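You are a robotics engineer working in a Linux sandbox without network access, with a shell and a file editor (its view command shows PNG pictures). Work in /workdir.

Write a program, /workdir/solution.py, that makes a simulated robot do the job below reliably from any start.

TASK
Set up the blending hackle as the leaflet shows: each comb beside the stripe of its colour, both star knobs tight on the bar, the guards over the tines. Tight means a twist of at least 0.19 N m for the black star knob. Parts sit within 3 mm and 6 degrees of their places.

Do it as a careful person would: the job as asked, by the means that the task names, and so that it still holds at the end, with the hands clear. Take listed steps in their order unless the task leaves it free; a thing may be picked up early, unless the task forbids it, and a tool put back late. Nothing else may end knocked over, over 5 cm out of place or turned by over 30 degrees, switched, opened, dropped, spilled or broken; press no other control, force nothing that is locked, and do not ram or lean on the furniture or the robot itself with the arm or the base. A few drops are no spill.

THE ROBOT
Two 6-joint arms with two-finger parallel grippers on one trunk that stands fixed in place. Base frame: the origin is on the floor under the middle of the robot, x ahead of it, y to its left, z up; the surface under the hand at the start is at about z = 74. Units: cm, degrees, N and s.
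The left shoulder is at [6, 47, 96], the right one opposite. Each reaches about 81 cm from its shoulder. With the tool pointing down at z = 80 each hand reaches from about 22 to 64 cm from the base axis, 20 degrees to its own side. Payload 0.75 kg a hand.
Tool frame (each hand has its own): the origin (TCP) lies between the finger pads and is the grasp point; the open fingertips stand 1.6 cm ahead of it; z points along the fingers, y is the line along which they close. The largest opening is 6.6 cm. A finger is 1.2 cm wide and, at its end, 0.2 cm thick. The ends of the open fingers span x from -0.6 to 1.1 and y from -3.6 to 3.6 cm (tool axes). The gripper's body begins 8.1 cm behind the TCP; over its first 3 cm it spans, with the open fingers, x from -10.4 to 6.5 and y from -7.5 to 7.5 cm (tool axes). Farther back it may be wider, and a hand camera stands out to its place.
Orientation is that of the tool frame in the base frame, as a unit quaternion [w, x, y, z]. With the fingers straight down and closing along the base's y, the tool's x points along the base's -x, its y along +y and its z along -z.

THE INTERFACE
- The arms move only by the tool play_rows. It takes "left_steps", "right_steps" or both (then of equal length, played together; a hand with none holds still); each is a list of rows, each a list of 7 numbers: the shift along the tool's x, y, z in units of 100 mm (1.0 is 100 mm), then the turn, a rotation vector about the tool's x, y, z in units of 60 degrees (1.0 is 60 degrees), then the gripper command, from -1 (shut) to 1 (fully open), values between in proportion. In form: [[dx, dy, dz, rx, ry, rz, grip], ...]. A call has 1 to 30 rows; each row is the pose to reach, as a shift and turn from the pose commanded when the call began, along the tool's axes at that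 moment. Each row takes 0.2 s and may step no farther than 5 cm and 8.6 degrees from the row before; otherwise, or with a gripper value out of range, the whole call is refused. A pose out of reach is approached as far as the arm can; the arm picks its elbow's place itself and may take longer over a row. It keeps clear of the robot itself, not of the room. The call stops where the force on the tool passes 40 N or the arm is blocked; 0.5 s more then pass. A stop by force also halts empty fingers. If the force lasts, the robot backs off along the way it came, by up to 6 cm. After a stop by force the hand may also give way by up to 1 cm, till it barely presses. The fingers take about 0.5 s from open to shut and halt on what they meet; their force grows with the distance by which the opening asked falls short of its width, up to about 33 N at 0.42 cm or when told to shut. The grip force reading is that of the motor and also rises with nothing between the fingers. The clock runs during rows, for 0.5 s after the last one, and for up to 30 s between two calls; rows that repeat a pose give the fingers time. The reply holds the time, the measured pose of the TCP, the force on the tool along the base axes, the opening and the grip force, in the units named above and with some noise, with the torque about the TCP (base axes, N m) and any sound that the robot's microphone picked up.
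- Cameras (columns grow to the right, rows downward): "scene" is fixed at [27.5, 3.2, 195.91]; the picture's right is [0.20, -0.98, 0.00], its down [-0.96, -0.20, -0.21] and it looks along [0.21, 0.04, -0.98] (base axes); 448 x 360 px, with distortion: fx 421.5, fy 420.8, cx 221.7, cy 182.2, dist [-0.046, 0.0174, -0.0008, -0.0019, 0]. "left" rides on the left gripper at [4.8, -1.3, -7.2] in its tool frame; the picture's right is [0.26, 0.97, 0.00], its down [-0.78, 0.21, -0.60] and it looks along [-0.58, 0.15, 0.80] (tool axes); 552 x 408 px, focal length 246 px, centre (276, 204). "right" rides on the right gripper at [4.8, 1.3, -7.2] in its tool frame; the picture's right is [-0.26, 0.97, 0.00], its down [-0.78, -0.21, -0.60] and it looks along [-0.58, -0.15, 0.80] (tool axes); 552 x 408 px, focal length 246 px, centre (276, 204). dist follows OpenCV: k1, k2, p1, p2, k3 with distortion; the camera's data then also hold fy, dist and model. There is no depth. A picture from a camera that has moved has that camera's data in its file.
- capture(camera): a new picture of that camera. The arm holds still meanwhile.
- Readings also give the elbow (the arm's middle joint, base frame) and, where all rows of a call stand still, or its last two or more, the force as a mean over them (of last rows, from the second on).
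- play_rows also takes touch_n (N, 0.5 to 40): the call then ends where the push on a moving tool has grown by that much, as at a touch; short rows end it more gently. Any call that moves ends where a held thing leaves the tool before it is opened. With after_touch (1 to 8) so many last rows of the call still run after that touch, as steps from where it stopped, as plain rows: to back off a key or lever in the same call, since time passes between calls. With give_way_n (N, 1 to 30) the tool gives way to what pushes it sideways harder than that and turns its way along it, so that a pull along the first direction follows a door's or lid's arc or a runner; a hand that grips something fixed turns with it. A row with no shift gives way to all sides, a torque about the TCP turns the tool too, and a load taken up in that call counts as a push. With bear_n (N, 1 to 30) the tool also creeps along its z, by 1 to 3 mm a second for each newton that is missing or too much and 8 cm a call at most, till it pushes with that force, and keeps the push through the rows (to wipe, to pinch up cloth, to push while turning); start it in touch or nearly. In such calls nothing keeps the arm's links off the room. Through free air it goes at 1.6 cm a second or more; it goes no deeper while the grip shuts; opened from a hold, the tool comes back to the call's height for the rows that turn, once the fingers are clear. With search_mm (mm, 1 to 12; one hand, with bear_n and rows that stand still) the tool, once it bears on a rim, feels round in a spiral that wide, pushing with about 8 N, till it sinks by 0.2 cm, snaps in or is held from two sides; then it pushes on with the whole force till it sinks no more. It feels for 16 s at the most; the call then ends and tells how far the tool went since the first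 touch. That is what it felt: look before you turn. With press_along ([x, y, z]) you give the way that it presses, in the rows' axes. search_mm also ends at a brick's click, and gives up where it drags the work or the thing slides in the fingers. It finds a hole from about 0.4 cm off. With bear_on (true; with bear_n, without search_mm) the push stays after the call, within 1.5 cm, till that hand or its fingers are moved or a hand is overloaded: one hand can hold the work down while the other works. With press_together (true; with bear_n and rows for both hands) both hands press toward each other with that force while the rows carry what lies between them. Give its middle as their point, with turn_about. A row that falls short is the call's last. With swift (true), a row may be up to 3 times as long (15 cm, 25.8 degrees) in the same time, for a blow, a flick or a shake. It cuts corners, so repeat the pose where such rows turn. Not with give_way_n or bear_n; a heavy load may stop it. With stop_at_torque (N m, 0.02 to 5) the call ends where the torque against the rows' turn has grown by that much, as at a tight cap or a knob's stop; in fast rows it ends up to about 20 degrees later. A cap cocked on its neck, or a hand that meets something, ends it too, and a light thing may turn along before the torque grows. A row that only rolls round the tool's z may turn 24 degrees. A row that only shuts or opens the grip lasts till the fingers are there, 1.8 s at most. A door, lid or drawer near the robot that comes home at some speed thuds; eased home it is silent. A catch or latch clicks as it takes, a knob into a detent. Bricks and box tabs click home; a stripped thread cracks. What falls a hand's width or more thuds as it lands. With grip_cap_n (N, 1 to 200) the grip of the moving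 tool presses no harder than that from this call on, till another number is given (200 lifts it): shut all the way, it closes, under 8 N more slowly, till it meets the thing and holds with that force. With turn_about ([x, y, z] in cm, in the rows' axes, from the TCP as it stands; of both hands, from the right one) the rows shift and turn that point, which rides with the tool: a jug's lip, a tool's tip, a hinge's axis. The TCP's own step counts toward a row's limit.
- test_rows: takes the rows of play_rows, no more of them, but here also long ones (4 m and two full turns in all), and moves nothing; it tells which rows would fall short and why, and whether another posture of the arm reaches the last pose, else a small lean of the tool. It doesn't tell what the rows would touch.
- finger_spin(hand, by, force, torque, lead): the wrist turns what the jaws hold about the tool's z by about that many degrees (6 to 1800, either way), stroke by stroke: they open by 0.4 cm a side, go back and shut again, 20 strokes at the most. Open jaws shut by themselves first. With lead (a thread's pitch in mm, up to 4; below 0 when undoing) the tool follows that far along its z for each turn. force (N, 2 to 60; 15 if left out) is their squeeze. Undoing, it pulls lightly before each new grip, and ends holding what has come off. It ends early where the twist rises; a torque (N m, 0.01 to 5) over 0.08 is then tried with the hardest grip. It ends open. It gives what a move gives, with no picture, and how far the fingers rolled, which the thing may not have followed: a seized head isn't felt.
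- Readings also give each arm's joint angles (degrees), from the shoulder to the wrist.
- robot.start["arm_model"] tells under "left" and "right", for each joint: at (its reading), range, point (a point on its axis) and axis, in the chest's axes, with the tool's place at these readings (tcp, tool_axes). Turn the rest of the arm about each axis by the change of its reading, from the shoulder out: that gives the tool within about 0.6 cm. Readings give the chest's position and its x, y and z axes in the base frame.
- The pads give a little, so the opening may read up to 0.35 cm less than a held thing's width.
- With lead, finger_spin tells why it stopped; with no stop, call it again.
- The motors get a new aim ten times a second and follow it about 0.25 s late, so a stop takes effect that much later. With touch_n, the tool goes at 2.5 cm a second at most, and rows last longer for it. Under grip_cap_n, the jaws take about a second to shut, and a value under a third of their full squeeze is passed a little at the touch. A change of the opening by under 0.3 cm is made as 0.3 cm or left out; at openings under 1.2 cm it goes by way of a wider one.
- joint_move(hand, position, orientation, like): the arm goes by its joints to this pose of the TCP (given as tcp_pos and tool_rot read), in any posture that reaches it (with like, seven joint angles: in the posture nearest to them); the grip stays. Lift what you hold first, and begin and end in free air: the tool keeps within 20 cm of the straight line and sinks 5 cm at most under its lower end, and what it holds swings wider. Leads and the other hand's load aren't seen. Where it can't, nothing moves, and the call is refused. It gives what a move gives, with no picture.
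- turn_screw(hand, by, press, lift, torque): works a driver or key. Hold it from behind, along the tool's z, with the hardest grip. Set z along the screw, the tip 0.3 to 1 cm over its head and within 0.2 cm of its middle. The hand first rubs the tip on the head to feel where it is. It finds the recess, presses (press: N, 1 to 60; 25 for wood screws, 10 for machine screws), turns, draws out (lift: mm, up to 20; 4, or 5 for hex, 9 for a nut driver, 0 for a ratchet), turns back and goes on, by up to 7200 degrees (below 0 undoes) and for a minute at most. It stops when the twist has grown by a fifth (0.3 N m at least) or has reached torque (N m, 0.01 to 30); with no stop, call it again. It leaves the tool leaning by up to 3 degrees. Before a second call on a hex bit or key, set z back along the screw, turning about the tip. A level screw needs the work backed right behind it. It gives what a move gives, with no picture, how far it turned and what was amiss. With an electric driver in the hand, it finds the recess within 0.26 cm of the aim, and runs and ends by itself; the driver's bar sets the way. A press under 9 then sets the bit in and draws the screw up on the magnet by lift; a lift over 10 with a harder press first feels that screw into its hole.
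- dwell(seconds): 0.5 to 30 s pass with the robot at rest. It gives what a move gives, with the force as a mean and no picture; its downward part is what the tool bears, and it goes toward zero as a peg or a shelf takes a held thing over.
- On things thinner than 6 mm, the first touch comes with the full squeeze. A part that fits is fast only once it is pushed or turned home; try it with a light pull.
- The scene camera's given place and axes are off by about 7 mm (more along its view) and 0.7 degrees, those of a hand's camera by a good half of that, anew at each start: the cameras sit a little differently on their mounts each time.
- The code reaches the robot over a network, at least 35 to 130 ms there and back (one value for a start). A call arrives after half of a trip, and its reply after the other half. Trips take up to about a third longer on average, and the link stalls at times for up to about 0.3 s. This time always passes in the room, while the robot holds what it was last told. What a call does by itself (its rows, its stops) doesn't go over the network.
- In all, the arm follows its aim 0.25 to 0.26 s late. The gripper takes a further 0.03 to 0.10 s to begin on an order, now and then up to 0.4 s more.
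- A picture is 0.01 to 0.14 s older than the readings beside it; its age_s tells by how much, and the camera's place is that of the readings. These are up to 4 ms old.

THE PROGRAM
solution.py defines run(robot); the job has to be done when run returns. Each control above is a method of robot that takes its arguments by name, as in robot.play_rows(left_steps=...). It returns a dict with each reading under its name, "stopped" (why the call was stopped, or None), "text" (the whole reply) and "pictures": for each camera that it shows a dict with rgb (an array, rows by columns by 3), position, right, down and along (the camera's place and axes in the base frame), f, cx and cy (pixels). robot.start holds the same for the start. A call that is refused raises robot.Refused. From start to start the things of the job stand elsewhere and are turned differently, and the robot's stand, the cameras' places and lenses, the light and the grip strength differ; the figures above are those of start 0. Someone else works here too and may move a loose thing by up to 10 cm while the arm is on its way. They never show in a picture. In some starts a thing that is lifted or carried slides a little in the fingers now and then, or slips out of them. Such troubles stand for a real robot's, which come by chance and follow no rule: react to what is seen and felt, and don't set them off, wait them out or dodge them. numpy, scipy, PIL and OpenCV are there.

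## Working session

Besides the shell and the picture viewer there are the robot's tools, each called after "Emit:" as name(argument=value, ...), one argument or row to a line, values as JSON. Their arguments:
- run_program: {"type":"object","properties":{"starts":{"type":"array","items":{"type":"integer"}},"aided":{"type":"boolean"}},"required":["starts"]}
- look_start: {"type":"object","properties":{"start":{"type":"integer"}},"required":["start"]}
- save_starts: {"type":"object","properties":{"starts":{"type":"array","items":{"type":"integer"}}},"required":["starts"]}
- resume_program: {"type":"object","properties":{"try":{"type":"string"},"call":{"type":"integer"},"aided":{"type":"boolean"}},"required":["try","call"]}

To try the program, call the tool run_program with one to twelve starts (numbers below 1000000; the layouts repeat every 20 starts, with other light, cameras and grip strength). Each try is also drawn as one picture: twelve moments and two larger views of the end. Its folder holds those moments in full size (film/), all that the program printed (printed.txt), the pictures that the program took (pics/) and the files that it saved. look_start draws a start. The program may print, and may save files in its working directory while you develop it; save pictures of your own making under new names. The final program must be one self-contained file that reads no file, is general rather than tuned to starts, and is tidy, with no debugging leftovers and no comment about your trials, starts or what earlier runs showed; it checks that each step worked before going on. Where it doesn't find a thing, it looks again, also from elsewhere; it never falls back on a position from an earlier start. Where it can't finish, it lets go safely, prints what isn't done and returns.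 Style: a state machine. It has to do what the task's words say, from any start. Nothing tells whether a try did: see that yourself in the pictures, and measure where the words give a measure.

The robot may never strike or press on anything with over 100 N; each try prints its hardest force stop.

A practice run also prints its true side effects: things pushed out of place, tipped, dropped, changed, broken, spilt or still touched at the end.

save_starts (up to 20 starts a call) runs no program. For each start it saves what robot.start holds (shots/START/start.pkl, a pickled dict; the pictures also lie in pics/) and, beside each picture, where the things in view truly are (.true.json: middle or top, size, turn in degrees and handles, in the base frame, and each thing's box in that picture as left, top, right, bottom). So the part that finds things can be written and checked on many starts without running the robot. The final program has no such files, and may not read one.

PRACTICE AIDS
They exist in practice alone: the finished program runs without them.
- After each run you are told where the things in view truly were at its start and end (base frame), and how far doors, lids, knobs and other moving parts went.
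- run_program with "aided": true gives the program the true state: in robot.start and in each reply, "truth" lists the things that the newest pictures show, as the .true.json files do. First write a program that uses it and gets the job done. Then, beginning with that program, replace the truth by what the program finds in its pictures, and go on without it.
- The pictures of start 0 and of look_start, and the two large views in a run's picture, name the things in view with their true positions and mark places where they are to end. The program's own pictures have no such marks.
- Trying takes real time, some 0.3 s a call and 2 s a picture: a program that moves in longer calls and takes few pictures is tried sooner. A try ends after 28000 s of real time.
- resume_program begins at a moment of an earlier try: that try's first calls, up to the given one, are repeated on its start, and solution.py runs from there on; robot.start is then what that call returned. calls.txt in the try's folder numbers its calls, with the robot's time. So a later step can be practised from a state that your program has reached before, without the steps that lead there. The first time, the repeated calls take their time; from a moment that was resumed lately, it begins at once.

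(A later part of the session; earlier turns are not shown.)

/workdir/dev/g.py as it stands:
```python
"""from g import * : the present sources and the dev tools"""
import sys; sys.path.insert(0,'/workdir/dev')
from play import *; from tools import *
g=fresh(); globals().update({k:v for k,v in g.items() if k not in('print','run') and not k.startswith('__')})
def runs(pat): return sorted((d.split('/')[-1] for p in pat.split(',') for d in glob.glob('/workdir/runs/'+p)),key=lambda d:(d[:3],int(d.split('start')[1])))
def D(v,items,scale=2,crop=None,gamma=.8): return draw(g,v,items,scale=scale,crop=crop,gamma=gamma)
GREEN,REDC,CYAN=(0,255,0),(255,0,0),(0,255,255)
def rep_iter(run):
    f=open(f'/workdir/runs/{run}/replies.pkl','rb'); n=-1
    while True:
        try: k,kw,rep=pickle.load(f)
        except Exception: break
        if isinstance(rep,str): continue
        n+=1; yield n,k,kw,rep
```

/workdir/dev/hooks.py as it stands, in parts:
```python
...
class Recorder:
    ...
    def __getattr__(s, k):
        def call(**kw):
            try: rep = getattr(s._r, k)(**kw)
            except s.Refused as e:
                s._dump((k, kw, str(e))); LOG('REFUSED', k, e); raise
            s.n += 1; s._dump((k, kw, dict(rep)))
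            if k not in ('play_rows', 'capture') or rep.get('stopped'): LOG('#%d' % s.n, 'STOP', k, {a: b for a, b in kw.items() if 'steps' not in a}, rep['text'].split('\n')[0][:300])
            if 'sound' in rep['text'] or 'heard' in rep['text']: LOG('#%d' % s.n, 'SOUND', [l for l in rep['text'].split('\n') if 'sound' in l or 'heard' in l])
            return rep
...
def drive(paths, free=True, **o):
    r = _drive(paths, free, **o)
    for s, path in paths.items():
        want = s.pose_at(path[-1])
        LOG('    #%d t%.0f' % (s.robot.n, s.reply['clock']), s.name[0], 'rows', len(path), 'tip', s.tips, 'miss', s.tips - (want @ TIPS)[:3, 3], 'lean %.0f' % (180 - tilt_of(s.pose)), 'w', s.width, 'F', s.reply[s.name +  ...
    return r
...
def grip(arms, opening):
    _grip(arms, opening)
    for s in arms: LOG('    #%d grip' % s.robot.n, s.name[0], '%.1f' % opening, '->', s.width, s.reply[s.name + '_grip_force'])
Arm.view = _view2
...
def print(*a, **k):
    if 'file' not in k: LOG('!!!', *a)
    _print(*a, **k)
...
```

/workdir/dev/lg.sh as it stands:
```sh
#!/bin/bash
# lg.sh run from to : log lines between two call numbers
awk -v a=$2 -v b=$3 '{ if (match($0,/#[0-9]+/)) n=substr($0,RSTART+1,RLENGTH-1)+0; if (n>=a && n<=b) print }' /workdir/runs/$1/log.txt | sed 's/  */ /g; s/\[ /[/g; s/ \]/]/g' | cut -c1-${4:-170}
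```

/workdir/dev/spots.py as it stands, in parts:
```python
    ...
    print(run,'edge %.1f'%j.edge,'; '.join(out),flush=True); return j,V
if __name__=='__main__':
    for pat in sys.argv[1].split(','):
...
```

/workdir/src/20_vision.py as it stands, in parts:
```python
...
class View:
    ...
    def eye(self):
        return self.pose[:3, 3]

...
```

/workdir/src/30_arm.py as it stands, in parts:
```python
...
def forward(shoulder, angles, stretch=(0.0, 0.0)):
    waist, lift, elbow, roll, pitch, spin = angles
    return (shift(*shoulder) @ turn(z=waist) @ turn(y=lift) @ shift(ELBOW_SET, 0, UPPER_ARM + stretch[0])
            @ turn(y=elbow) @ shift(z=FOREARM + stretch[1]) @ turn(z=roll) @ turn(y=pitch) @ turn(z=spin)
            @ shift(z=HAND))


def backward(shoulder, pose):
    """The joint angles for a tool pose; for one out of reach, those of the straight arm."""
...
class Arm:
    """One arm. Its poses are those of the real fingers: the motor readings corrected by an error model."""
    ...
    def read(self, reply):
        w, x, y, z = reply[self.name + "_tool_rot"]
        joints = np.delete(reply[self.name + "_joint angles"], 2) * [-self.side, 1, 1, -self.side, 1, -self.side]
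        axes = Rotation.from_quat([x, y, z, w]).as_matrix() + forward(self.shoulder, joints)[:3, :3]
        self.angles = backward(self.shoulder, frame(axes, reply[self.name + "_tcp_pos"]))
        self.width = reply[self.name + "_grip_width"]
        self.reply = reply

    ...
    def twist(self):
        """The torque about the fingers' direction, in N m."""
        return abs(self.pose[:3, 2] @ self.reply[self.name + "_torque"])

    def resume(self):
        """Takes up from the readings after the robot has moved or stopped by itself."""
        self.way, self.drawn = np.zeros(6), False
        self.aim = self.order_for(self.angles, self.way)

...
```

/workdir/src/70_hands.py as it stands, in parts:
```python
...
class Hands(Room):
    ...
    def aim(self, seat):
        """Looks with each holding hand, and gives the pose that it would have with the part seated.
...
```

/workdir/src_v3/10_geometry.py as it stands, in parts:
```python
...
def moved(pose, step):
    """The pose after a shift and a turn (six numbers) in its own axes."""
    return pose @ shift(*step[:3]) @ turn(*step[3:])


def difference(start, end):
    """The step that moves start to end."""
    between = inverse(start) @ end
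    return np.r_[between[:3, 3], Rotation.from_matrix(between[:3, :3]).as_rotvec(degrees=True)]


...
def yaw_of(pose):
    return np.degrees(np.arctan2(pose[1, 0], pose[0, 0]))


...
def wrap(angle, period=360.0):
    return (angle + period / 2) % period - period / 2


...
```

```bash
cd /workdir && cat > dev/joints.py <<'E'
"""joints.py run hand from to : commanded (integrated) against measured joints"""
import sys; sys.path.insert(0,'/workdir/dev')
from g import *
def track(run,hand):
    a=None
    for n,k,kw,rep in rep_iter(run):
        if n==0:
            class Rb: start=rep
            a=Arm(Rb,hand); cmd=a.aim.copy(); continue
        if k!='play_rows': continue
        rows=kw.get(hand+'_steps'); a.read(rep)
        if rows is None: continue
        before=cmd
        cmd=moved(cmd,np.array(rows[-1][:6])*[10,10,10,60,60,60])
        if rep['stopped']: a.resume(); cmd=a.aim
        yield n,a,backward(a.shoulder,before),backward(a.shoulder,cmd),rep,len(rows)
if __name__=='__main__':
    run,hand,lo,hi=sys.argv[1],sys.argv[2],int(sys.argv[3]),int(sys.argv[4]); last=None
    for n,a,b,c,rep,k in track(run,hand):
        if lo<=n<=hi:
            J=np.array([difference(forward(a.shoulder,a.angles),forward(a.shoulder,a.angles+1e-3*s)) for s in np.eye(6)])*1e3
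            R=forward(a.shoulder,a.angles)[:3,:3]
            tau=np.degrees(J[:,:3]@R.T)/100@np.array(rep[hand+'_contact_force'])+J[:,3:]@R.T@np.array(rep[hand+'_torque'])
            print(n,k,'dcmd',(c-b)[:5],'dq',(a.angles-last)[:5],'err',(c-a.angles)[:5],'tau',tau[:5])
        last=a.angles
E
python dev/joints.py 024_start10 left 124 166
```

```text
124 20 dcmd [-24.17  35.89 -81.47  -4.43  45.1 ] dq [-23.89  34.93 -81.53  -4.27  45.22] err [-0.15 -0.65 -0.75 -0.27 -0.11] tau [0.1  1.12 2.22 0.19 2.12]
126 9 dcmd [-0.21  4.76  8.87 -0.22 -9.71] dq [ -0.32   4.4    9.37  -0.27 -10.36] err [-0.04 -0.3  -1.26 -0.22  0.55] tau [-0.35  0.88  2.88 -0.04  2.56]
128 3 dcmd [ 0.22  0.08  1.1  -0.22 -1.38] dq [-0.    0.73 -0.17 -0.13 -0.19] err [ 0.18 -0.95  0.01 -0.31 -0.65] tau [-0.13  0.81  2.44  0.14  2.32]
130 2 dcmd [-0.05  0.22 -0.39  0.38  0.17] dq [ 0.09  0.09 -0.19 -0.    0.15] err [ 0.04 -0.82 -0.19  0.06 -0.63] tau [0.4  0.82 2.42 0.29 2.3 ]
131 1 dcmd [ 0.03  0.04 -0.07 -0.06 -0.05] dq [-0.01  0.05  0.09 -0.   -0.15] err [ 0.09 -0.84 -0.36  0.01 -0.53] tau [-0.65  1.17  3.19 -0.    2.89]
132 1 dcmd [-0.01  0.02  0.04  0.04 -0.17] dq [ 0.03  0.14 -0.11  0.   -0.03] err [ 0.06 -0.95 -0.21  0.05 -0.66] tau [-0.14  1.04  2.91  0.1   2.71]
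133 1 dcmd [ 0.01  0.06 -0.05 -0.02 -0.06] dq [-0.    0.12 -0.07 -0.    0.06] err [ 0.07 -1.02 -0.19  0.03 -0.79] tau [-0.26  1.88  4.2   0.11  3.65]
134 1 dcmd [-0.    0.05 -0.03  0.   -0.11] dq [ 0.01 -0.06  0.12  0.   -0.17] err [ 0.06 -0.91 -0.34  0.04 -0.72] tau [-0.59  2.13  4.36  0.06  3.69]
135 3 dcmd [ 0.    0.25  0.59 -0.04 -0.8 ] dq [ 0.07  0.23 -0.05  0.01 -0.51] err [-0.01 -0.89  0.3  -0.02 -1.02] tau [-0.38 -1.58 -0.13 -0.23  0.9 ]
136 3 dcmd [-0.09 -2.82 -0.84 -0.14  1.26] dq [-0.02 -0.75 -0.58  0.08  0.86] err [-0.07 -2.96  0.05 -0.23 -0.62] tau [-0.01  3.13  1.1   0.13 -0.61]
138 3 dcmd [ 0.01 -0.38  2.13 -0.13 -1.52] dq [ 0.02 -0.78  2.07 -0.11 -1.81] err [-0.07 -2.56  0.11 -0.26 -0.33] tau [ 0.24 -1.57 -4.98 -0.04 -4.38]
140 2 dcmd [ 0.    2.12 -0.83 -0.13  0.75] dq [-0.02  0.14 -0.1  -0.17  0.17] err [-0.05 -0.58 -0.62 -0.22  0.25] tau [-0.18 -1.79 -2.14 -0.1  -1.23]
142 2 dcmd [-0.01 -0.12  0.12  0.01  0.08] dq [-0.02  0.05 -0.02 -0.14  0.6 ] err [-0.04 -0.75 -0.48 -0.07 -0.27] tau [-0.56  2.32  4.4   0.13  3.37]
143 2 dcmd [-0.01  0.02 -0.01  0.27 -0.3 ] dq [-0.    0.01 -0.    0.28  0.06] err [-0.04 -0.73 -0.49 -0.08 -0.64] tau [-0.23  1.58  3.45  0.05  2.91]
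144 2 dcmd [-0.    0.   -0.   -0.16 -0.21] dq [ 0.02  0.3  -0.45 -0.05 -0.12] err [-0.06 -1.03 -0.04 -0.18 -0.73] tau [-0.21  2.73  4.74  0.27  3.54]
145 4 dcmd [ 0.    0.6   1.19 -0.07 -1.34] dq [ 0.03 -0.07  0.9  -0.07 -1.8 ] err [-0.1  -0.35  0.25 -0.18 -0.27] tau [ 0.41 -7.86 -6.31 -0.13 -2.34]
146 3 dcmd [ 0.07 -2.54 -1.42 -0.09  1.9 ] dq [ 0.03 -0.34 -0.25 -0.03  1.34] err [-0.06 -2.55 -0.92 -0.24  0.29] tau [ 0.55  3.28  1.61  0.24 -0.14]
148 1 dcmd [ 0.   -0.07  0.31 -0.16 -0.53] dq [-0.02  0.04 -0.19 -0.14  0.15] err [-0.03 -2.66 -0.41 -0.26 -0.38] tau [-0.56  2.53  0.71 -0.01 -0.62]
149 4 dcmd [-0.02  2.35  1.42 -0.06 -1.56] dq [ 0.03  0.21  0.65 -0.32 -1.67] err [-0.08 -0.52  0.37 -0.01 -0.27] tau [ 0.2  -6.64 -5.02 -0.12 -1.63]
150 3 dcmd [ 0.22 -2.89 -0.29 -0.02  1.2 ] dq [ 0.02 -1.24  0.93 -0.    0.32] err [ 0.11 -2.17 -0.85 -0.03  0.61] tau [ 0.36 -0.7  -4.45 -0.11 -4.28]
152 3 dcmd [ 0.08  2.1  -0.18 -0.33 -0.25] dq [ 0.07  0.46 -0.13 -0.21  0.38] err [ 0.13 -0.53 -0.9  -0.14 -0.02] tau [-0.03  1.78  3.82  0.29  3.  ]
154 2 dcmd [-0.01 -0.03 -0.02  0.19 -0.25] dq [ 0.    0.08 -0.01  0.   -0.06] err [ 0.11 -0.63 -0.9   0.04 -0.2 ] tau [-0.96  1.7   3.6  -0.12  3.02]
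155 2 dcmd [ 0.    0.03 -0.01  0.05 -0.15] dq [ 0.08  0.    0.02  0.   -0.24] err [ 0.03 -0.6  -0.93  0.09 -0.12] tau [-1.14  2.56  4.14 -0.08  2.97]
156 1 dcmd [ 0.03 -0.    0.01 -0.27 -0.01] dq [ 0.02 -0.    0.   -0.05 -0.12] err [ 0.04 -0.6  -0.92 -0.13 -0.01] tau [0.25 0.46 1.19 0.16 1.13]
157 1 dcmd [ 0.01 -0.    0.   -0.07  0.18] dq [-0.02 -0.01 -0.06 -0.01  0.23] err [ 0.07 -0.6  -0.86 -0.2  -0.06] tau [-0.29  2.52  4.48  0.23  3.27]
158 4 dcmd [-0.01  0.45  1.28 -0.04 -1.41] dq [ 0.04  0.08  0.53 -0.14 -1.46] err [ 0.01 -0.22 -0.12 -0.09 -0.01] tau [ 0.37 -6.24 -4.67 -0.05 -1.46]
159 3 dcmd [-0.16 -0.29 -2.38  0.29  2.5 ] dq [ 0.03  0.36 -1.97  0.16  2.62] err [-0.17 -0.87 -0.53  0.05 -0.12] tau [-0.78  2.21  4.56 -0.05  3.59]
161 3 dcmd [ 0.04 -2.42  2.47 -0.47 -2.  ] dq [-0.   -0.9   2.32 -0.29 -2.11] err [-0.13 -2.39 -0.37 -0.13 -0.02] tau [ 0.41 -1.33 -4.86 -0.06 -4.25]
163 1 dcmd [ 0.   -0.06  0.05 -0.01  0.18] dq [-0.   -0.16  0.29 -0.   -0.13] err [-0.13 -2.29 -0.61 -0.13  0.3 ] tau [ 0.34 -0.83 -4.58  0.01 -4.19]
164 4 dcmd [-0.01  2.21  1.09 -0.09 -1.69] dq [-0.01  0.64  0.84 -0.08 -1.26] err [-0.12 -0.72 -0.36 -0.13 -0.13] tau [-0.13  1.01  2.89  0.07  2.27]
165 3 dcmd [-0.01  0.92 -0.68 -0.02 -0.27] dq [-0.04  0.84 -0.75  0.04  0.07] err [-0.09 -0.64 -0.29 -0.19 -0.47] tau [-0.04 -0.13  1.02 -0.05  1.26]
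166 2 dcmd [0. 0. 0. 0. 0.] dq [ 0.03 -0.    0.03 -0.06 -0.02] err [-0.12 -0.64 -0.32 -0.14 -0.45] tau [-0.08 -0.75 -1.39 -0.04 -0.98]
```

```bash
cd /workdir && ./dev/lg.sh 024_start2 464 714 | grep "fit_seated\|twist" | sed 's/.*KNOB/K/; s/ rows.*miss/ /; s/F \[.*\] push/push/' | paste - - | cut -c1-170; echo; for r in 023_start2 023_start0 023_start6 022_start1; do grep "TIGHT \[" -A1 runs/$r/log.txt | grep -v "^--\|===" | cut -c1-200; done; sed -n '/def tighten/,/def guard/p' src_v3/90_job.py
```

```text
 #464 t691 l  [0.04 -0.01 0.] lean 12 w 2.53 push [-1.89 2.19 -0.86] twist 0.00	K 0.96 101 z 0.63
 #469 t701 l  [-0.06 -0.17 0.04] lean 12 w 2.47 push [-2.88 4.1 -0.72] twist 0.01	K 0.98 103 z 0.63
 #474 t711 l  [0.01 -0.07 -0.01] lean 12 w 2.52 push [-2.68 3.42 -0.92] twist 0.02	K 0.97 100 z 0.60
 #479 t720 l  [0.06 0.03 -0.01] lean 12 w 2.47 push [-2.52 2.82 -1.11] twist 0.03	K 0.98 102 z 0.60
 #484 t729 l  [0.01 -0.09 -0.] lean 12 w 2.52 push [-2.94 3.76 -0.68] twist 0.01	K 0.97 101 z 0.58
 #489 t739 l  [0.07 -0.02 -0.03] lean 12 w 2.47 push [-2.2 2.52 -1.72] twist 0.00	K 0.95 99 z 0.58
 #494 t748 l  [0.06 0.01 -0.04] lean 12 w 2.52 push [-2.61 2.98 -0.2] twist 0.04	K 0.97 100 z 0.52
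 #499 t758 l  [0.01 -0.04 -0.01] lean 12 w 2.47 push [-2.26 2.81 -1.69] twist 0.02	K 0.98 102 z 0.52
 #504 t767 l  [-0.02 -0.05 -0.05] lean 12 w 2.52 push [-2.18 2.83 -0.97] twist 0.03	K 0.97 101 z 0.49
 #509 t778 l  [0.03 -0.02 -0.04] lean 12 w 2.47 push [-4.26 5.15 1.84] twist 0.04	K 1.00 104 z 0.49
 #514 t787 l  [0.05 -0.02 -0.02] lean 12 w 2.52 push [-4.09 4.88 2.35] twist 0.00	K 0.95 98 z 0.47
 #519 t796 l  [0.04 -0.01 -0.04] lean 12 w 2.47 push [-5.02 6.05 2.49] twist 0.01	K 0.94 98 z 0.45
 #524 t806 l  [0.03 -0.06 -0.04] lean 12 w 2.52 push [-3.58 4.43 -0.5] twist 0.03	K 0.99 102 z 0.40
 #529 t816 l  [0.05 -0.02 0.01] lean 12 w 2.47 push [-2.75 3.27 -0.93] twist 0.01	K 0.98 102 z 0.40
 #534 t825 l  [0.06 0.02 -0.04] lean 12 w 2.52 push [-3.74 4.32 0.84] twist 0.02	K 0.97 100 z 0.40
 #539 t834 l  [0.03 -0.01 -0.02] lean 12 w 2.47 push [-3.62 4.35 0.51] twist 0.03	K 0.96 100 z 0.36
 #544 t844 l  [0.03 -0.02 0.03] lean 12 w 2.52 push [-3.27 3.93 0.34] twist 0.03	K 0.98 102 z 0.35
 #549 t854 l  [-0.03 -0.06 -0.07] lean 12 w 2.48 push [-2.67 3.51 -0.29] twist 0.03	K 0.94 99 z 0.34
 #554 t863 l  [0.06 -0.01 -0.08] lean 12 w 2.52 push [-4. 4.71 1.4] twist 0.04	K 0.96 99 z 0.29
 #559 t872 l  [0.01 -0.02 0.02] lean 12 w 2.48 push [-4.63 5.67 3.1] twist 0.01	K 0.99 103 z 0.29
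 #564 t882 l  [0.04 -0.03 -0.] lean 12 w 2.52 push [-1.22 1.44 0.94] twist 0.01	K 0.95 99 z 0.24
 #569 t891 l  [0.07 -0.02 0.05] lean 12 w 2.48 push [-1.29 1.42 0.29] twist 0.00	K 0.90 95 z 0.27
 #574 t900 l  [-0. -0.05 -0.06] lean 12 w 2.51 push [-3.09 3.9 4.19] twist 0.00	K 0.96 99 z 0.22
 #579 t909 l  [0.07 0.01 0.02] lean 12 w 2.48 push [-0.46 0.35 -0.2] twist 0.02	K 0.94 98 z 0.21
 #584 t919 l  [0.01 -0.02 0.05] lean 12 w 2.51 push [-2.98 3.67 3.42] twist 0.04	K 0.93 97 z 0.18
 #589 t928 l  [0.04 -0.03 -0.02] lean 12 w 2.5 push [-3.45 4.16 3.47] twist 0.02	K 0.90 94 z 0.16
 #594 t937 l  [0.03 -0.01 0.01] lean 12 w 2.51 push [-1.96 2.35 1.97] twist 0.02	K 0.92 95 z 0.14
 #599 t946 l  [0.04 -0.03 0.02] lean 12 w 2.5 push [-2.18 2.64 1.89] twist 0.01	K 0.95 99 z 0.10
 #604 t955 l  [-0.01 -0.06 0.04] lean 12 w 2.5 push [-3.34 4.28 4.37] twist 0.01	K 0.92 96 z 0.10
 #609 t967 l  [0.03 0.11 -0.01] lean 12 w 2.47 push [0. -0. -0.] twist 0.11	K 0.94 98 z 0.11
 #614 t976 l  [-0.06 0.06 -0.19] lean 12 w 2.48 push [0. -0. 0.] twist 0.00	K 0.95 101 z 0.10
 #619 t983 l  [-0.02 0.15 -0.17] lean 12 w 2.47 push [0. -0. -0.] twist 0.07	K 0.96 101 z 0.11
 #624 t991 l  [-0.05 0.11 -0.23] lean 12 w 2.48 push [0. -0. -0.] twist 0.06	K 0.99 104 z 0.07
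 #629 t998 l  [-0.07 0.08 -0.18] lean 12 w 2.48 push [0. -0. -0.] twist 0.15	K 0.95 101 z 0.12
 #634 t1006 l  [-0.05 0.12 -0.25] lean 12 w 2.48 push [0. -0. -0.] twist 0.02	K 0.95 100 z 0.08
 #639 t1013 l  [-0.04 0.1 -0.19] lean 12 w 2.48 push [-0. 0. 0.] twist 0.10	K 0.97 102 z 0.12
 #644 t1021 l  [-0.02 0.1 -0.23] lean 12 w 2.48 push [-0. 0. 0.] twist 0.06	K 0.98 102 z 0.09
 #649 t1029 l  [-0.04 0.15 -0.2] lean 12 w 2.47 push [-0. 0. 0.] twist 0.12	K 0.93 98 z 0.11
 #654 t1036 l  [-0.05 0.14 -0.22] lean 12 w 2.47 push [-0. 0. 0.] twist 0.09	K 0.95 100 z 0.11
 #659 t1044 l  [0.01 0.17 -0.2] lean 12 w 2.48 push [0. -0. -0.] twist 0.12	K 0.97 101 z 0.10
 #664 t1052 l  [-0.1 0.13 -0.24] lean 12 w 2.47 push [0. -0. -0.] twist 0.09	K 0.94 99 z 0.10
 #669 t1060 l  [-0.01 0.11 -0.14] lean 12 w 2.48 push [0. -0. -0.] twist 0.06	K 0.98 102 z 0.09
 #674 t1068 l  [-0.03 0.09 -0.16] lean 12 w 2.48 push [-0. 0. 0.] twist 0.07	K 0.99 104 z 0.10
 #679 t1076 l  [-0.03 0.15 -0.24] lean 12 w 2.47 push [-0. 0. -0.] twist 0.05	K 0.94 98 z 0.09
 #684 t1084 l  [-0.08 0.13 -0.25] lean 12 w 2.5 push [0. -0. -0.] twist 0.14	K 0.92 96 z 0.08
 #690 t1096 l  [0.51 0.64 -0.18] lean 12 w 2.41 push [-3.34 0.94 3.45] twist 0.20	K 0.96 100 z 0.09
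 #695 t1105 l  [-0.08 0.14 -0.05] lean 12 w 2.48 push [0. -0. -0.] twist 0.09	K 0.91 96 z 0.11
 #700 t1113 l  [0.22 0.2 -0.22] lean 12 w 2.5 push [-2.58 1.99 3.28] twist 0.01	K 0.96 100 z 0.10
 #705 t1122 l  [-0.05 0.09 -0.09] lean 12 w 2.48 push [-0. 0. 0.] twist 0.05	K 0.96 101 z 0.12
 #710 t1130 l  [-0.04 0.23 -0.23] lean 12 w 2.47 push [0. -0. -0.] twist 0.09	K 0.95 99 z 0.11

  tighten #449l share 0.93 n 96 TIGHT [0.05 0.   0.04 0.07 0.07 0.04 0.12 0.06 0.11 0.36]
  tighten #478r share 0.96 n 90 TIGHT []
!!! tighten: something is in the right hand's way
  tighten #624r share 0.76 n 72 TIGHT [0.06 0.05 0.03 0.07 0.19 0.07 0.19 0.35]
    def tighten(self):
        """Turns a knob down its stud, stroke by stroke, till the wrist feels the twist that it is to have."""
        knob = self.slack[0]
        seat = flat(*knob.pose[:2, 3], SEATS[KNOB][0][2, 3], 180 * (knob.pose[0, 3] > 0))
        place, height = self.block @ seat, knob.pose[2, 3] - seat[2, 3]
        arm, twists = self.nearest_arm(place), []

        def grasp(angle):
            return arm.nearest(place @ shift(z=height) @ turn(z=angle) @ KNOB.grasps(LEAN)[0])

        if arm.opening > 0:
            self.make_way(arm)
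            arm.opening = KNOB.opening
            self.travel({arm: arm.nearest(shift(z=3) @ grasp(0))})
            place = self.see_seat(arm.view(), seat)
            arm.go(grasp(0), speed=1.0)
        else:
            arm.go(grasp(-STROKE), free=False)
        for _ in range(50):
            arm.opening = KNOB.width + 0.9
            arm.go(grasp(STROKE), pause=True)
            view = arm.view()
            place = self.see_seat(view, seat)
            fit = KNOB.fit_seated(view, place @ shift(z=height), self.screens([knob]))
            if fit.share < 0.45:
                raise Trouble("the knob is not on its stud")
            height = difference(place, fit.pose)[2]
            knob.pose = seat @ shift(z=height)
            if apart(arm.pose, grasp(STROKE)) > 0.2:
                arm.go(grasp(STROKE))
            grip([arm], 0)
            arm.go(grasp(-STROKE), speed=1.2 if height < 0.12 else 3.5, free=False, may_stop=True,
                   stop_at_torque=FIRM + 0.03)
            if height < 0.2:
                twists.append(arm.twist())
                if twists[-1] >= FIRM or np.greater(twists, TIGHT).sum() >= 4:
                    self.slack.remove(knob)
                    break
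        grip([arm], KNOB.width + 0.9)
        arm.go(grasp(0))
        self.rise([arm], 3)
        if knob in self.slack:
            raise Trouble("the knob does not get tight")
        return State.CHOOSE

    def guard(self):
```

```bash
cd /workdir && cat > tmp/a.py <<'E'
import sys; sys.path.insert(0,'dev')
from g import *
run,hand,lo,hi=sys.argv[1],sys.argv[2],int(sys.argv[3]),int(sys.argv[4])
for n,k,kw,rep in rep_iter(run):
    if n==0:
        class Rb: start=rep
        a=Arm(Rb,hand); continue
    if k!='play_rows': continue
    before=a.pose; t0=np.array(a.reply[hand+'_torque']); a.read(rep)
    if lo<=n<=hi and 'stop_at_torque' in kw:
        print(n,len(kw[hand+'_steps']),'turned %.0f'%wrap(yaw_of(a.pose)-yaw_of(before)),'T0',t0,'T',rep[hand+'_torque'],'tw %.2f'%a.twist(),'F',rep[hand+'_contact_force'],'g',rep[hand+'_grip_force'],(rep['stopped'] or '')[:110])
E
python tmp/a.py 024_start2 left 590 720; python tmp/a.py 024_start2 left 739 915
```

```text
594 13 turned -76 T0 [ 0.1  -0.14  0.03] T [-0.36, -0.33, 0.08] tw 0.02 F [-6.3, 7.2, 1.1] g 30.9 
599 13 turned -76 T0 [ 0.2  -0.07 -0.02] T [0.0, -0.08, 0.0] tw 0.02 F [-5.0, 4.7, 1.6] g 31.0 
604 13 turned -76 T0 [ 0.29 -0.06 -0.04] T [-0.27, -0.33, 0.1] tw 0.01 F [-7.9, 6.5, 3.0] g 31.3 
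609 30 turned -40 T0 [ 0.19 -0.02 -0.02] T [-0.21, -0.21, -0.07] tw 0.11 F [-2.9, 2.6, -0.2] g 31.1 stopped in row 17 (left hand): the torque grew by the amount asked; the commanded pose is now the measured one
614 30 turned -15 T0 [ 0.06 -0.17 -0.05] T [-0.23, -0.39, 0.06] tw 0.00 F [-4.2, 3.7, 0.2] g 31.2 stopped in row 8 (left hand): the torque grew by the amount asked; the commanded pose is now the measured one
619 30 turned -15 T0 [ 0.25 -0.03  0.01] T [-0.26, -0.35, -0.02] tw 0.07 F [-3.8, 3.3, -0.3] g 30.9 stopped in row 8 (left hand): the torque grew by the amount asked; the commanded pose is now the measured one
624 30 turned -16 T0 [ 0.12 -0.16 -0.02] T [-0.16, -0.48, 0.02] tw 0.07 F [-3.1, 4.0, 0.4] g 30.7 stopped in row 8 (left hand): the torque grew by the amount asked; the commanded pose is now the measured one
629 30 turned -16 T0 [ 0.08 -0.15  0.04] T [0.32, 0.21, -0.17] tw 0.15 F [2.0, -2.4, 4.0] g 30.5 stopped in row 8 (left hand): the torque grew by the amount asked; the commanded pose is now the measured one
634 30 turned -17 T0 [ 0.1  -0.11  0.  ] T [-0.21, -0.4, 0.05] tw 0.02 F [-3.2, 3.3, 0.5] g 31.3 stopped in row 9 (left hand): the torque grew by the amount asked; the commanded pose is now the measured one
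639 30 turned -18 T0 [ 0.15 -0.18  0.  ] T [-0.25, -0.23, -0.07] tw 0.09 F [-2.7, 2.6, 0.0] g 30.6 stopped in row 9 (left hand): the torque grew by the amount asked; the commanded pose is now the measured one
644 30 turned -18 T0 [ 0.11 -0.07 -0.01] T [-0.22, -0.29, -0.02] tw 0.06 F [-3.1, 4.1, 0.6] g 31.4 stopped in row 9 (left hand): the torque grew by the amount asked; the commanded pose is now the measured one
649 30 turned -18 T0 [ 0.13 -0.09  0.  ] T [0.26, 0.15, -0.14] tw 0.13 F [1.1, -0.6, 3.3] g 30.7 stopped in row 9 (left hand): the torque grew by the amount asked; the commanded pose is now the measured one
654 30 turned -18 T0 [ 0.28 -0.07  0.03] T [-0.22, -0.38, -0.03] tw 0.09 F [-4.0, 3.6, -1.0] g 30.6 stopped in row 9 (left hand): the torque grew by the amount asked; the commanded pose is now the measured one
659 30 turned -19 T0 [ 0.1  -0.08 -0.02] T [0.29, 0.21, -0.15] tw 0.13 F [2.2, -2.1, 2.6] g 31.1 stopped in row 9 (left hand): the torque grew by the amount asked; the commanded pose is now the measured one
664 30 turned -19 T0 [ 0.1  -0.07 -0.09] T [-0.26, -0.16, -0.08] tw 0.09 F [-4.3, 3.6, 0.0] g 31.2 stopped in row 9 (left hand): the torque grew by the amount asked; the commanded pose is now the measured one
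669 30 turned -21 T0 [-0.26 -0.35  0.01] T [-0.18, -0.39, 0.01] tw 0.06 F [-3.7, 2.9, 0.5] g 30.9 stopped in row 10 (left hand): the torque grew by the amount asked; the commanded pose is now the measured one
674 30 turned -21 T0 [-0.07  0.25 -0.01] T [-0.23, -0.23, -0.04] tw 0.07 F [-3.8, 4.2, 0.7] g 31.3 stopped in row 10 (left hand): the torque grew by the amount asked; the commanded pose is now the measured one
679 30 turned -21 T0 [0.4  0.07 0.01] T [-0.22, -0.41, 0.02] tw 0.06 F [-3.0, 4.2, 0.3] g 31.0 stopped in row 10 (left hand): the torque grew by the amount asked; the commanded pose is now the measured one
684 30 turned -24 T0 [-0.29  0.06  0.01] T [0.23, 0.11, -0.16] tw 0.15 F [1.7, -2.2, 3.6] g 31.0 stopped in row 11 (left hand): the torque grew by the amount asked; the commanded pose is now the measured one
689 30 turned -74 T0 [ 0.11 -0.08 -0.01] T [-0.2, -0.35, 0.34] tw 0.25 F [-4.8, 8.4, 0.0] g 30.8 
690 2 turned -1 T0 [-0.2  -0.35  0.34] T [0.08, -0.14, 0.22] tw 0.19 F [-3.0, 6.5, 0.1] g 30.8 
695 30 turned -23 T0 [ 0.25 -0.06 -0.01] T [-0.22, -0.24, -0.05] tw 0.09 F [-2.9, 3.8, 0.0] g 30.8 stopped in row 11 (left hand): the torque grew by the amount asked; the commanded pose is now the measured one
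700 14 turned -76 T0 [0.03 0.3  0.02] T [-0.02, -0.15, 0.04] tw 0.01 F [-3.6, 4.6, 1.0] g 31.4 
705 30 turned -24 T0 [ 0.1  -0.18 -0.04] T [-0.22, -0.14, -0.03] tw 0.04 F [-2.7, 3.0, 0.7] g 30.5 stopped in row 11 (left hand): the torque grew by the amount asked; the commanded pose is now the measured one
710 30 turned -24 T0 [ 0.14 -0.15  0.01] T [-0.15, -0.48, 0.0] tw 0.10 F [-3.2, 2.4, 0.8] g 31.1 stopped in row 12 (left hand): the torque grew by the amount asked; the commanded pose is now the measured one
715 30 turned -26 T0 [ 0.14 -0.19 -0.02] T [-0.14, -0.14, -0.05] tw 0.07 F [-3.7, 3.5, 0.9] g 30.9 stopped in row 12 (left hand): the torque grew by the amount asked; the commanded pose is now the measured one
748 30 turned -25 T0 [ 0.13 -0.19  0.04] T [-0.22, -0.37, -0.02] tw 0.09 F [-3.5, 3.6, 0.6] g 31.5 stopped in row 12 (left hand): the torque grew by the amount asked; the commanded pose is now the measured one
753 30 turned -26 T0 [ 0.14 -0.18 -0.01] T [0.34, 0.09, -0.12] tw 0.12 F [2.1, -2.2, 3.1] g 31.2 stopped in row 12 (left hand): the torque grew by the amount asked; the commanded pose is now the measured one
758 30 turned -27 T0 [ 0.17  0.06 -0.02] T [-0.23, -0.36, -0.02] tw 0.09 F [-3.8, 3.7, 0.1] g 30.2 stopped in row 12 (left hand): the torque grew by the amount asked; the commanded pose is now the measured one
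763 30 turned -27 T0 [ 0.12 -0.18 -0.01] T [-0.19, -0.46, 0.03] tw 0.07 F [-3.4, 4.2, 0.4] g 31.0 stopped in row 12 (left hand): the torque grew by the amount asked; the commanded pose is now the measured one
768 30 turned -28 T0 [ 0.15 -0.19  0.04] T [-0.2, -0.44, 0.01] tw 0.08 F [-3.9, 3.2, 0.1] g 30.8 stopped in row 13 (left hand): the torque grew by the amount asked; the commanded pose is now the measured one
773 30 turned -29 T0 [ 0.4  -0.06  0.05] T [-0.16, -0.48, 0.0] tw 0.10 F [-2.7, 2.5, -0.9] g 31.1 stopped in row 13 (left hand): the torque grew by the amount asked; the commanded pose is now the measured one
778 30 turned -30 T0 [-0.06  0.21 -0.01] T [-0.15, -0.47, 0.0] tw 0.10 F [-3.7, 3.2, 0.8] g 30.7 stopped in row 13 (left hand): the torque grew by the amount asked; the commanded pose is now the measured one
783 30 turned -30 T0 [ 0.19 -0.17  0.02] T [-0.22, -0.41, -0.01] tw 0.09 F [-3.8, 2.9, 0.4] g 30.6 stopped in row 13 (left hand): the torque grew by the amount asked; the commanded pose is now the measured one
788 30 turned -2 T0 [ 0.22  0.22 -0.09] T [-0.23, -0.18, -0.06] tw 0.06 F [-3.1, 3.7, 0.9] g 31.2 stopped in row 4 (left hand): the torque grew by the amount asked; the commanded pose is now the measured one
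793 30 turned -32 T0 [ 0.01 -0.24 -0.03] T [0.35, 0.13, -0.17] tw 0.15 F [2.2, -2.1, 2.9] g 31.4 stopped in row 14 (left hand): the torque grew by the amount asked; the commanded pose is now the measured one
798 30 turned -2 T0 [ 0.24 -0.11 -0.02] T [-0.18, -0.19, -0.04] tw 0.05 F [-3.2, 3.9, -0.2] g 30.9 stopped in row 4 (left hand): the torque grew by the amount asked; the commanded pose is now the measured one
803 30 turned -32 T0 [0.07 0.37 0.02] T [-0.22, -0.38, -0.03] tw 0.11 F [-4.0, 2.8, -0.3] g 31.4 stopped in row 14 (left hand): the torque grew by the amount asked; the commanded pose is now the measured one
808 30 turned -34 T0 [-0.11  0.19  0.01] T [0.24, 0.04, -0.19] tw 0.19 F [1.8, -2.5, 5.5] g 31.2 stopped in row 15 (left hand): the torque grew by the amount asked; the commanded pose is now the measured one
813 30 turned -5 T0 [-0.06  0.23 -0.04] T [-0.26, -0.23, -0.12] tw 0.13 F [-4.0, 3.4, 0.4] g 31.5 stopped in row 4 (left hand): the torque grew by the amount asked; the commanded pose is now the measured one
818 30 turned -73 T0 [-0.08 -0.32 -0.07] T [-0.05, -0.23, 0.39] tw 0.33 F [-6.2, 8.7, 0.7] g 30.9 
819 2 turned -1 T0 [-0.05 -0.23  0.39] T [-0.24, -0.29, 0.34] tw 0.26 F [-6.8, 8.6, 1.0] g 30.7 
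824 30 turned -7 T0 [ 0.09 -0.09 -0.04] T [-0.21, -0.33, -0.03] tw 0.07 F [-3.1, 3.8, -0.3] g 30.8 stopped in row 5 (left hand): the torque grew by the amount asked; the commanded pose is now the measured one
830 30 turned -74 T0 [-0.36 -0.1   0.01] T [-0.15, -0.18, 0.36] tw 0.30 F [-7.8, 7.5, -0.7] g 30.6 
831 1 turned -0 T0 [-0.15 -0.18  0.36] T [-0.12, -0.18, 0.33] tw 0.28 F [-7.0, 7.6, 0.5] g 31.2 
836 30 turned -37 T0 [ 0.05 -0.03 -0.08] T [-0.2, -0.39, 0.01] tw 0.08 F [-2.8, 2.6, 0.4] g 30.8 stopped in row 16 (left hand): the torque grew by the amount asked; the commanded pose is now the measured one
841 30 turned -9 T0 [ 0.12 -0.21  0.02] T [0.22, 0.18, -0.04] tw 0.03 F [2.4, -1.7, 2.6] g 31.0 stopped in row 6 (left hand): the torque grew by the amount asked; the commanded pose is now the measured one
846 30 turned -9 T0 [ 0.16 -0.1  -0.03] T [-0.24, -0.21, -0.05] tw 0.06 F [-3.4, 3.2, 0.1] g 31.1 stopped in row 6 (left hand): the torque grew by the amount asked; the commanded pose is now the measured one
851 30 turned -11 T0 [-0.05  0.01 -0.05] T [0.24, 0.12, -0.06] tw 0.06 F [0.8, -2.2, 2.1] g 31.2 stopped in row 6 (left hand): the torque grew by the amount asked; the commanded pose is now the measured one
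856 30 turned -10 T0 [ 0.08 -0.07 -0.04] T [-0.15, -0.44, 0.04] tw 0.04 F [-3.6, 3.8, 0.1] g 30.7 stopped in row 6 (left hand): the torque grew by the amount asked; the commanded pose is now the measured one
861 30 turned -8 T0 [ 0.04 -0.16 -0.02] T [-0.22, -0.13, -0.08] tw 0.08 F [-2.4, 3.8, 1.8] g 30.8 stopped in row 5 (left hand): the torque grew by the amount asked; the commanded pose is now the measured one
866 30 turned -10 T0 [ 0.15 -0.13 -0.04] T [-0.3, -0.35, 0.01] tw 0.03 F [-3.1, 3.8, 0.2] g 30.8 stopped in row 6 (left hand): the torque grew by the amount asked; the commanded pose is now the measured one
871 30 turned -41 T0 [ 0.24 -0.11  0.  ] T [0.3, 0.09, -0.07] tw 0.05 F [1.7, -1.1, 2.0] g 30.8 stopped in row 18 (left hand): the torque grew by the amount asked; the commanded pose is now the measured one
876 30 turned -11 T0 [ 0.22 -0.01 -0.04] T [-0.21, -0.43, 0.02] tw 0.05 F [-4.4, 3.5, -0.4] g 30.6 stopped in row 6 (left hand): the torque grew by the amount asked; the commanded pose is now the measured one
881 30 turned -10 T0 [ 0.07 -0.23 -0.03] T [0.23, 0.22, -0.12] tw 0.10 F [0.8, -1.0, 1.5] g 31.5 stopped in row 6 (left hand): the torque grew by the amount asked; the commanded pose is now the measured one
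886 30 turned -75 T0 [0.34 0.06 0.  ] T [-0.03, 0.03, 0.03] tw 0.03 F [-5.8, 8.0, 1.9] g 30.8 
887 2 turned -1 T0 [-0.03  0.03  0.03] T [-0.2, -0.2, 0.06] tw 0.00 F [-6.3, 10.1, 1.3] g 31.4 
892 30 turned -11 T0 [ 0.12 -0.17  0.03] T [0.24, 0.19, -0.1] tw 0.08 F [1.9, -1.7, 2.3] g 30.8 stopped in row 6 (left hand): the torque grew by the amount asked; the commanded pose is now the measured one
897 30 turned -44 T0 [-0.32 -0.13  0.06] T [-0.1, -0.31, -0.04] tw 0.11 F [-3.5, 2.4, -0.3] g 31.2 stopped in row 19 (left hand): the torque grew by the amount asked; the commanded pose is now the measured one
902 30 turned -13 T0 [ 0.23 -0.05 -0.01] T [0.29, 0.13, -0.14] tw 0.14 F [1.8, -2.0, 3.1] g 30.9 stopped in row 7 (left hand): the torque grew by the amount asked; the commanded pose is now the measured one
907 30 turned -13 T0 [ 0.09 -0.18  0.01] T [-0.28, -0.23, -0.08] tw 0.10 F [-3.3, 4.1, 0.6] g 31.1 stopped in row 7 (left hand): the torque grew by the amount asked; the commanded pose is now the measured one
912 30 turned -13 T0 [ 0.14 -0.07 -0.04] T [-0.29, -0.15, -0.12] tw 0.12 F [-3.4, 4.0, -0.1] g 31.2 stopped in row 7 (left hand): the torque grew by the amount asked; the commanded pose is now the measured one
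```

```bash
cd /workdir && cat > tmp/b.py <<'E'
import sys; sys.path.insert(0,'dev')
from g import *
for run in runs('024_*'):
    out={'left':[],'right':[]}; G={}
    for n,k,kw,rep in rep_iter(run):
        if n==0:
            class Rb: start=rep
            A={h:Arm(Rb,h) for h in out}; continue
        if k!='play_rows': continue
        for hand,a in A.items():
            before=a.pose; a.read(rep)
            if 'stop_at_torque' in kw and hand+'_steps' in kw:
                G[hand]=rep[hand+'_grip_force']; t=-wrap(yaw_of(a.pose)-yaw_of(before))
                if rep['stopped']: out[hand].append('S%.0f'%t+('' if 'torque' in rep['stopped'] else '?'))
                elif t>20: out[hand].append('%.0f'%(100*a.twist())+('s' if len(kw[hand+'_steps'])>25 else ''))
    for h in G: print(run,h,G[h],' '.join(out[h]))
E
python tmp/b.py
```

```text
024_start2 left 31.1 0 0 2 2 1 0 4 2 3 4 0 1 3 1 2 2 3 3 4 1 1 0 0 2 4 1 2 2 1 S40 S15 S15 S16 S16 S17 S18 S18 S18 S18 S19 S19 S21 S21 S21 S24 25s S23 1 S24 S24 S26 S25 S26 S27 S27 S28 S29 S30 S30 S2 S32 S2 S32 S34 S5 33s S7 30s S37 S9 S9 S11 S10 S8 S10 S41 S11 S10 3s S11 S44 S13 S13 S13 39s
024_start2 right 31.3 8 3 9 13 5 7 7 4 7 4 7 5 4 4 7 6 5 9 7 5 1 5 11 6 8 6 8 1s 5s S35 32s 16s S20 S22 S21 9s 7s S24 S24 S24 S2 12s S1 S28 11s S1 15s
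024_start4 left 21.1 4 0 5 5 8 3 4 4 0 3 5 11 12 1 5 0 4 2 1 2 5 3 1 4 0 1 6 2s 5s 31s S71 36s
024_start4 right 21.1 3 4 1 7 2 5 7 4 1 1 2 5 5 8 8 1 4 5 6 4 9 2 6 7 9 1s 6s 6s 4s S33 S14 36s S18 23s S19 22s S21 S20 15s S21 S52 4s S22 0s S55 S26 5s S26 7s S57 12s
024_start6 left 32.4 4 6 2 5 1 3 0 6 2 1 3 7 1 2 4 0 1 5 1 2 11 1 1 0 6 0 6 6 16s S43 S12 S12 S14 S15 S14 S48 S18 S17 S68? S24 S27 S27 S3 S2 36s
024_start6 right 33.3 3 3 6 6 1 2 0 2 1 3 3 1 6 3 4 6 3 3 1 7 7 5 6 6 3 7 6 8 18s S13 14s S23 S27 S58 S29 22s S1 21s S2 30s
024_start7 left 31.1 9 11 8 7 4 10 10 5 6 1 9 10 10 3 13 12 10 13 9 8 1 3 3 1 1 0 4 1 1 S42 23s
024_start7 right 30.7 4 3 4 5 1 9 3 8 1 3 7 1 4 3 7 5 5 1 11 1 4 4 5 1 3 9 1 1s 3s S42 S13 S16 30s S15 S50 10s S17 13s S20 10s S23 S24 10s S26 S27 17s S1 20s S2 23s S3 S4 24s S5 24s
024_start10 left 33.3 4 3 4 4 3 0 7 3 6 3 1 7 6 2 10 3 5 3 7 4 5 1 5 0 9 4 5 1 2 S38 S11 31s
024_start10 right 33.7 5 4 2 3 3 3 0 0 2 1 0 1 2 3 5 4 1 2 6 3 7 1 2 0 11 4 2 5 3 S22 S68 39s S5 40s
```

```bash
cd /workdir && ./dev/lg.sh 024_start6 585 622 | grep -v "see_block" | cut -c1-170; python tmp/a.py 024_start6 left 580 620 | cut -c1-250
```

```text
 #585 grip l 0.0 -> 2.52 33.4
#586 STOP play_rows {'stop_at_torque': 0.32999999999999996} clock: 976.0
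 #586 t976 l rows 31 tip [36.75 12.4 79.63] miss [-0.05 0.25 -0.27] lean 12 w 2.48 F [-1.3, 1.6, 0.3] push [-0. -0. -0.] twist 0.08
 #587 grip l 3.4 -> 3.46 0.0
 #588 t979 l rows 5 tip [36.77 12.24 79.59] miss [-0.02 0.08 -0.32] lean 12 w 3.46 F [6.9, -7.2, -4.5] 
 fit_seated #589l KNOB 0.92 96 z 0.07
 #590 t980 l rows 2 tip [36.8 12.18 79.76] miss [-0.03 0.02 -0.15] lean 12 w 3.46 F [5.7, -6.7, -4.5] 
 #591 grip l 0.0 -> 2.52 33.4
#592 STOP play_rows {'stop_at_torque': 0.32999999999999996} clock: 984.7
 #592 t985 l rows 31 tip [36.77 12.35 79.79] miss [-0.06 0.19 -0.12] lean 12 w 2.48 F [-2.9, 2.4, -0.8] push [-0. 0. -0.] twist 0.04
 #593 grip l 3.4 -> 3.46 0.2
 #594 t988 l rows 5 tip [36.89 12.26 79.64] miss [0.06 0.1 -0.28] lean 12 w 3.46 F [4.9, -5.9, -5.6] 
 fit_seated #595l KNOB 0.92 96 z 0.06
 #596 t989 l rows 2 tip [36.76 12.16 79.72] miss [-0.06 0.02 -0.19] lean 12 w 3.46 F [4.3, -4.1, -6.0] 
 #597 grip l 0.0 -> 2.52 32.9
#598 STOP play_rows {'stop_at_torque': 0.32999999999999996} clock: 997.7
 #598 t998 l rows 31 tip [36.96 12.5 79.77] miss [0.15 0.36 -0.14] lean 12 w 2.48 F [-1.8, 1.3, 0.2] push [0. -0. -0.] twist 0.04
 #599 grip l 3.4 -> 3.46 0.0
 #600 t1002 l rows 10 tip [36.72 12.23 79.57] miss [-0.1 0.09 -0.34] lean 12 w 3.46 F [6.6, -8.4, -4.7] 
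 fit_seated #601l KNOB 0.91 95 z 0.05
 #602 t1003 l rows 2 tip [36.76 12.15 79.76] miss [-0.01 0. -0.14] lean 12 w 3.46 F [7.0, -7.0, -3.9] 
 #603 grip l 0.0 -> 2.52 33.1
#604 STOP play_rows {'stop_at_torque': 0.32999999999999996} clock: 1007.4
 #604 t1007 l rows 31 tip [36.75 12.32 79.82] miss [-0.02 0.17 -0.09] lean 12 w 2.48 F [0.4, 0.2, -0.1] push [0. -0. -0.] twist 0.03
 #605 grip l 3.4 -> 3.38 0.0
 #606 t1010 l rows 6 tip [36.75 12.24 79.57] miss [-0.02 0.1 -0.34] lean 12 w 3.38 F [3.6, -3.9, -5.0] 
 fit_seated #607l KNOB 0.90 94 z 0.06
 #608 t1012 l rows 2 tip [36.72 12.24 79.68] miss [-0.06 0.09 -0.22] lean 12 w 3.38 F [0.9, -0.2, -5.5] 
 #609 grip l 0.0 -> 2.52 33.0
#610 STOP play_rows {'stop_at_torque': 0.32999999999999996} clock: 1017.6
 #610 t1018 l rows 31 tip [36.72 12.23 79.73] miss [-0.07 0.08 -0.18] lean 12 w 2.48 F [0.5, -0.7, 1.0] push [0. -0. -0.] twist 0.06
 #611 grip l 3.4 -> 3.38 0.0
 #612 t1021 l rows 6 tip [36.74 12.26 79.65] miss [-0.04 0.1 -0.26] lean 12 w 3.38 F [5.4, -5.4, -5.8] 
 fit_seated #613l KNOB 0.93 97 z 0.08
 #614 t1022 l rows 2 tip [36.69 12.31 79.72] miss [-0.01 0.16 -0.22] lean 12 w 3.38 F [1.0, -1.0, -6.7] 
 #615 grip l 0.0 -> 2.52 33.3
#616 STOP play_rows {'stop_at_torque': 0.32999999999999996} clock: 1032.9
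 #616 t1033 l rows 31 tip [38.01 13.46 79.94] miss [1.32 1.32 0.01] lean 11 w 0.0 F [-4.6, 4.4, -0.3] push [0. -0. -0.] twist 0.02
 #617 grip l 3.4 -> 3.4 0.0
 tighten #613l share 0.93 n 97 TIGHT [0.01 0.06 0. 0.05 0.07 0.17 0.11 0.05 0.05 0.03 0.08 0.04 0.04 0.03 0.06 0.02]
!!! tighten: something is in the left hand's way
=== RECOVER #618 t1037 real 1176
=== SURVEY #618 t1037 real 1176
!!! survey: something is in the left hand's way
=== RECOVER #619 t1041 real 1179
=== SURVEY #619 t1041 real 1179
 #620 t1042 l rows 5 tip [25.82 37.78 103.71] miss [-0.15 0.08 -0.02] lean 10 w 6.6 F [4.0, -3.5, 3.9] 
 #620 t1042 r rows 5 tip [25.94 -37.94 103.83] miss [-0.04 -0.25 0.1] lean 10 w 6.6 F [4.1, 3.5, 3.6] 
 see_tray #621l share 0.94 n 270 [41.95 33.66 75.26] yaw -9 tilt 0 surprise 0
 see_tray #622r share 0.89 n 285 [44.27 -34.26 75.21] yaw -8 tilt 0 surprise 0
581 30 turned -14 T0 [0.06 0.18 0.01] T [-0.13, -0.05, -0.02] tw 0.02 F [-0.9, 0.5, -0.7] g 32.9 stopped in row 8 (left hand): the torque grew by the amount asked; the commanded pose is now the measured one
586 30 turned -15 T0 [-0.05  0.17 -0.02] T [-0.08, 0.07, -0.1] tw 0.07 F [-1.3, 1.6, 0.3] g 32.9 stopped in row 8 (left hand): the torque grew by the amount asked; the commanded pose is now the measured one
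592 30 turned -14 T0 [ 0.11  0.31 -0.07] T [-0.26, -0.3, 0.1] tw 0.05 F [-2.9, 2.4, -0.8] g 32.9 stopped in row 7 (left hand): the torque grew by the amount asked; the commanded pose is now the measured one
598 30 turned -48 T0 [-0.01 -0.18  0.05] T [-0.27, -0.22, 0.03] tw 0.03 F [-1.8, 1.3, 0.2] g 32.6 stopped in row 21 (left hand): the torque grew by the amount asked; the commanded pose is now the measured one
604 30 turned -18 T0 [-0.15  0.12  0.  ] T [0.02, 0.18, -0.07] tw 0.03 F [0.4, 0.2, -0.1] g 33.4 stopped in row 9 (left hand): the torque grew by the amount asked; the commanded pose is now the measured one
610 30 turned -17 T0 [-0.17  0.19 -0.04] T [0.03, -0.03, -0.05] tw 0.06 F [0.5, -0.7, 1.0] g 33.5 stopped in row 9 (left hand): the torque grew by the amount asked; the commanded pose is now the measured one
616 30 turned -68 T0 [-0.19  0.04  0.  ] T [-0.19, -0.13, 0.06] tw 0.02 F [-4.6, 4.4, -0.3] g 25.3 stopped in row 27 (left hand): the held thing left the tool; the commanded pose is now the measured one
```

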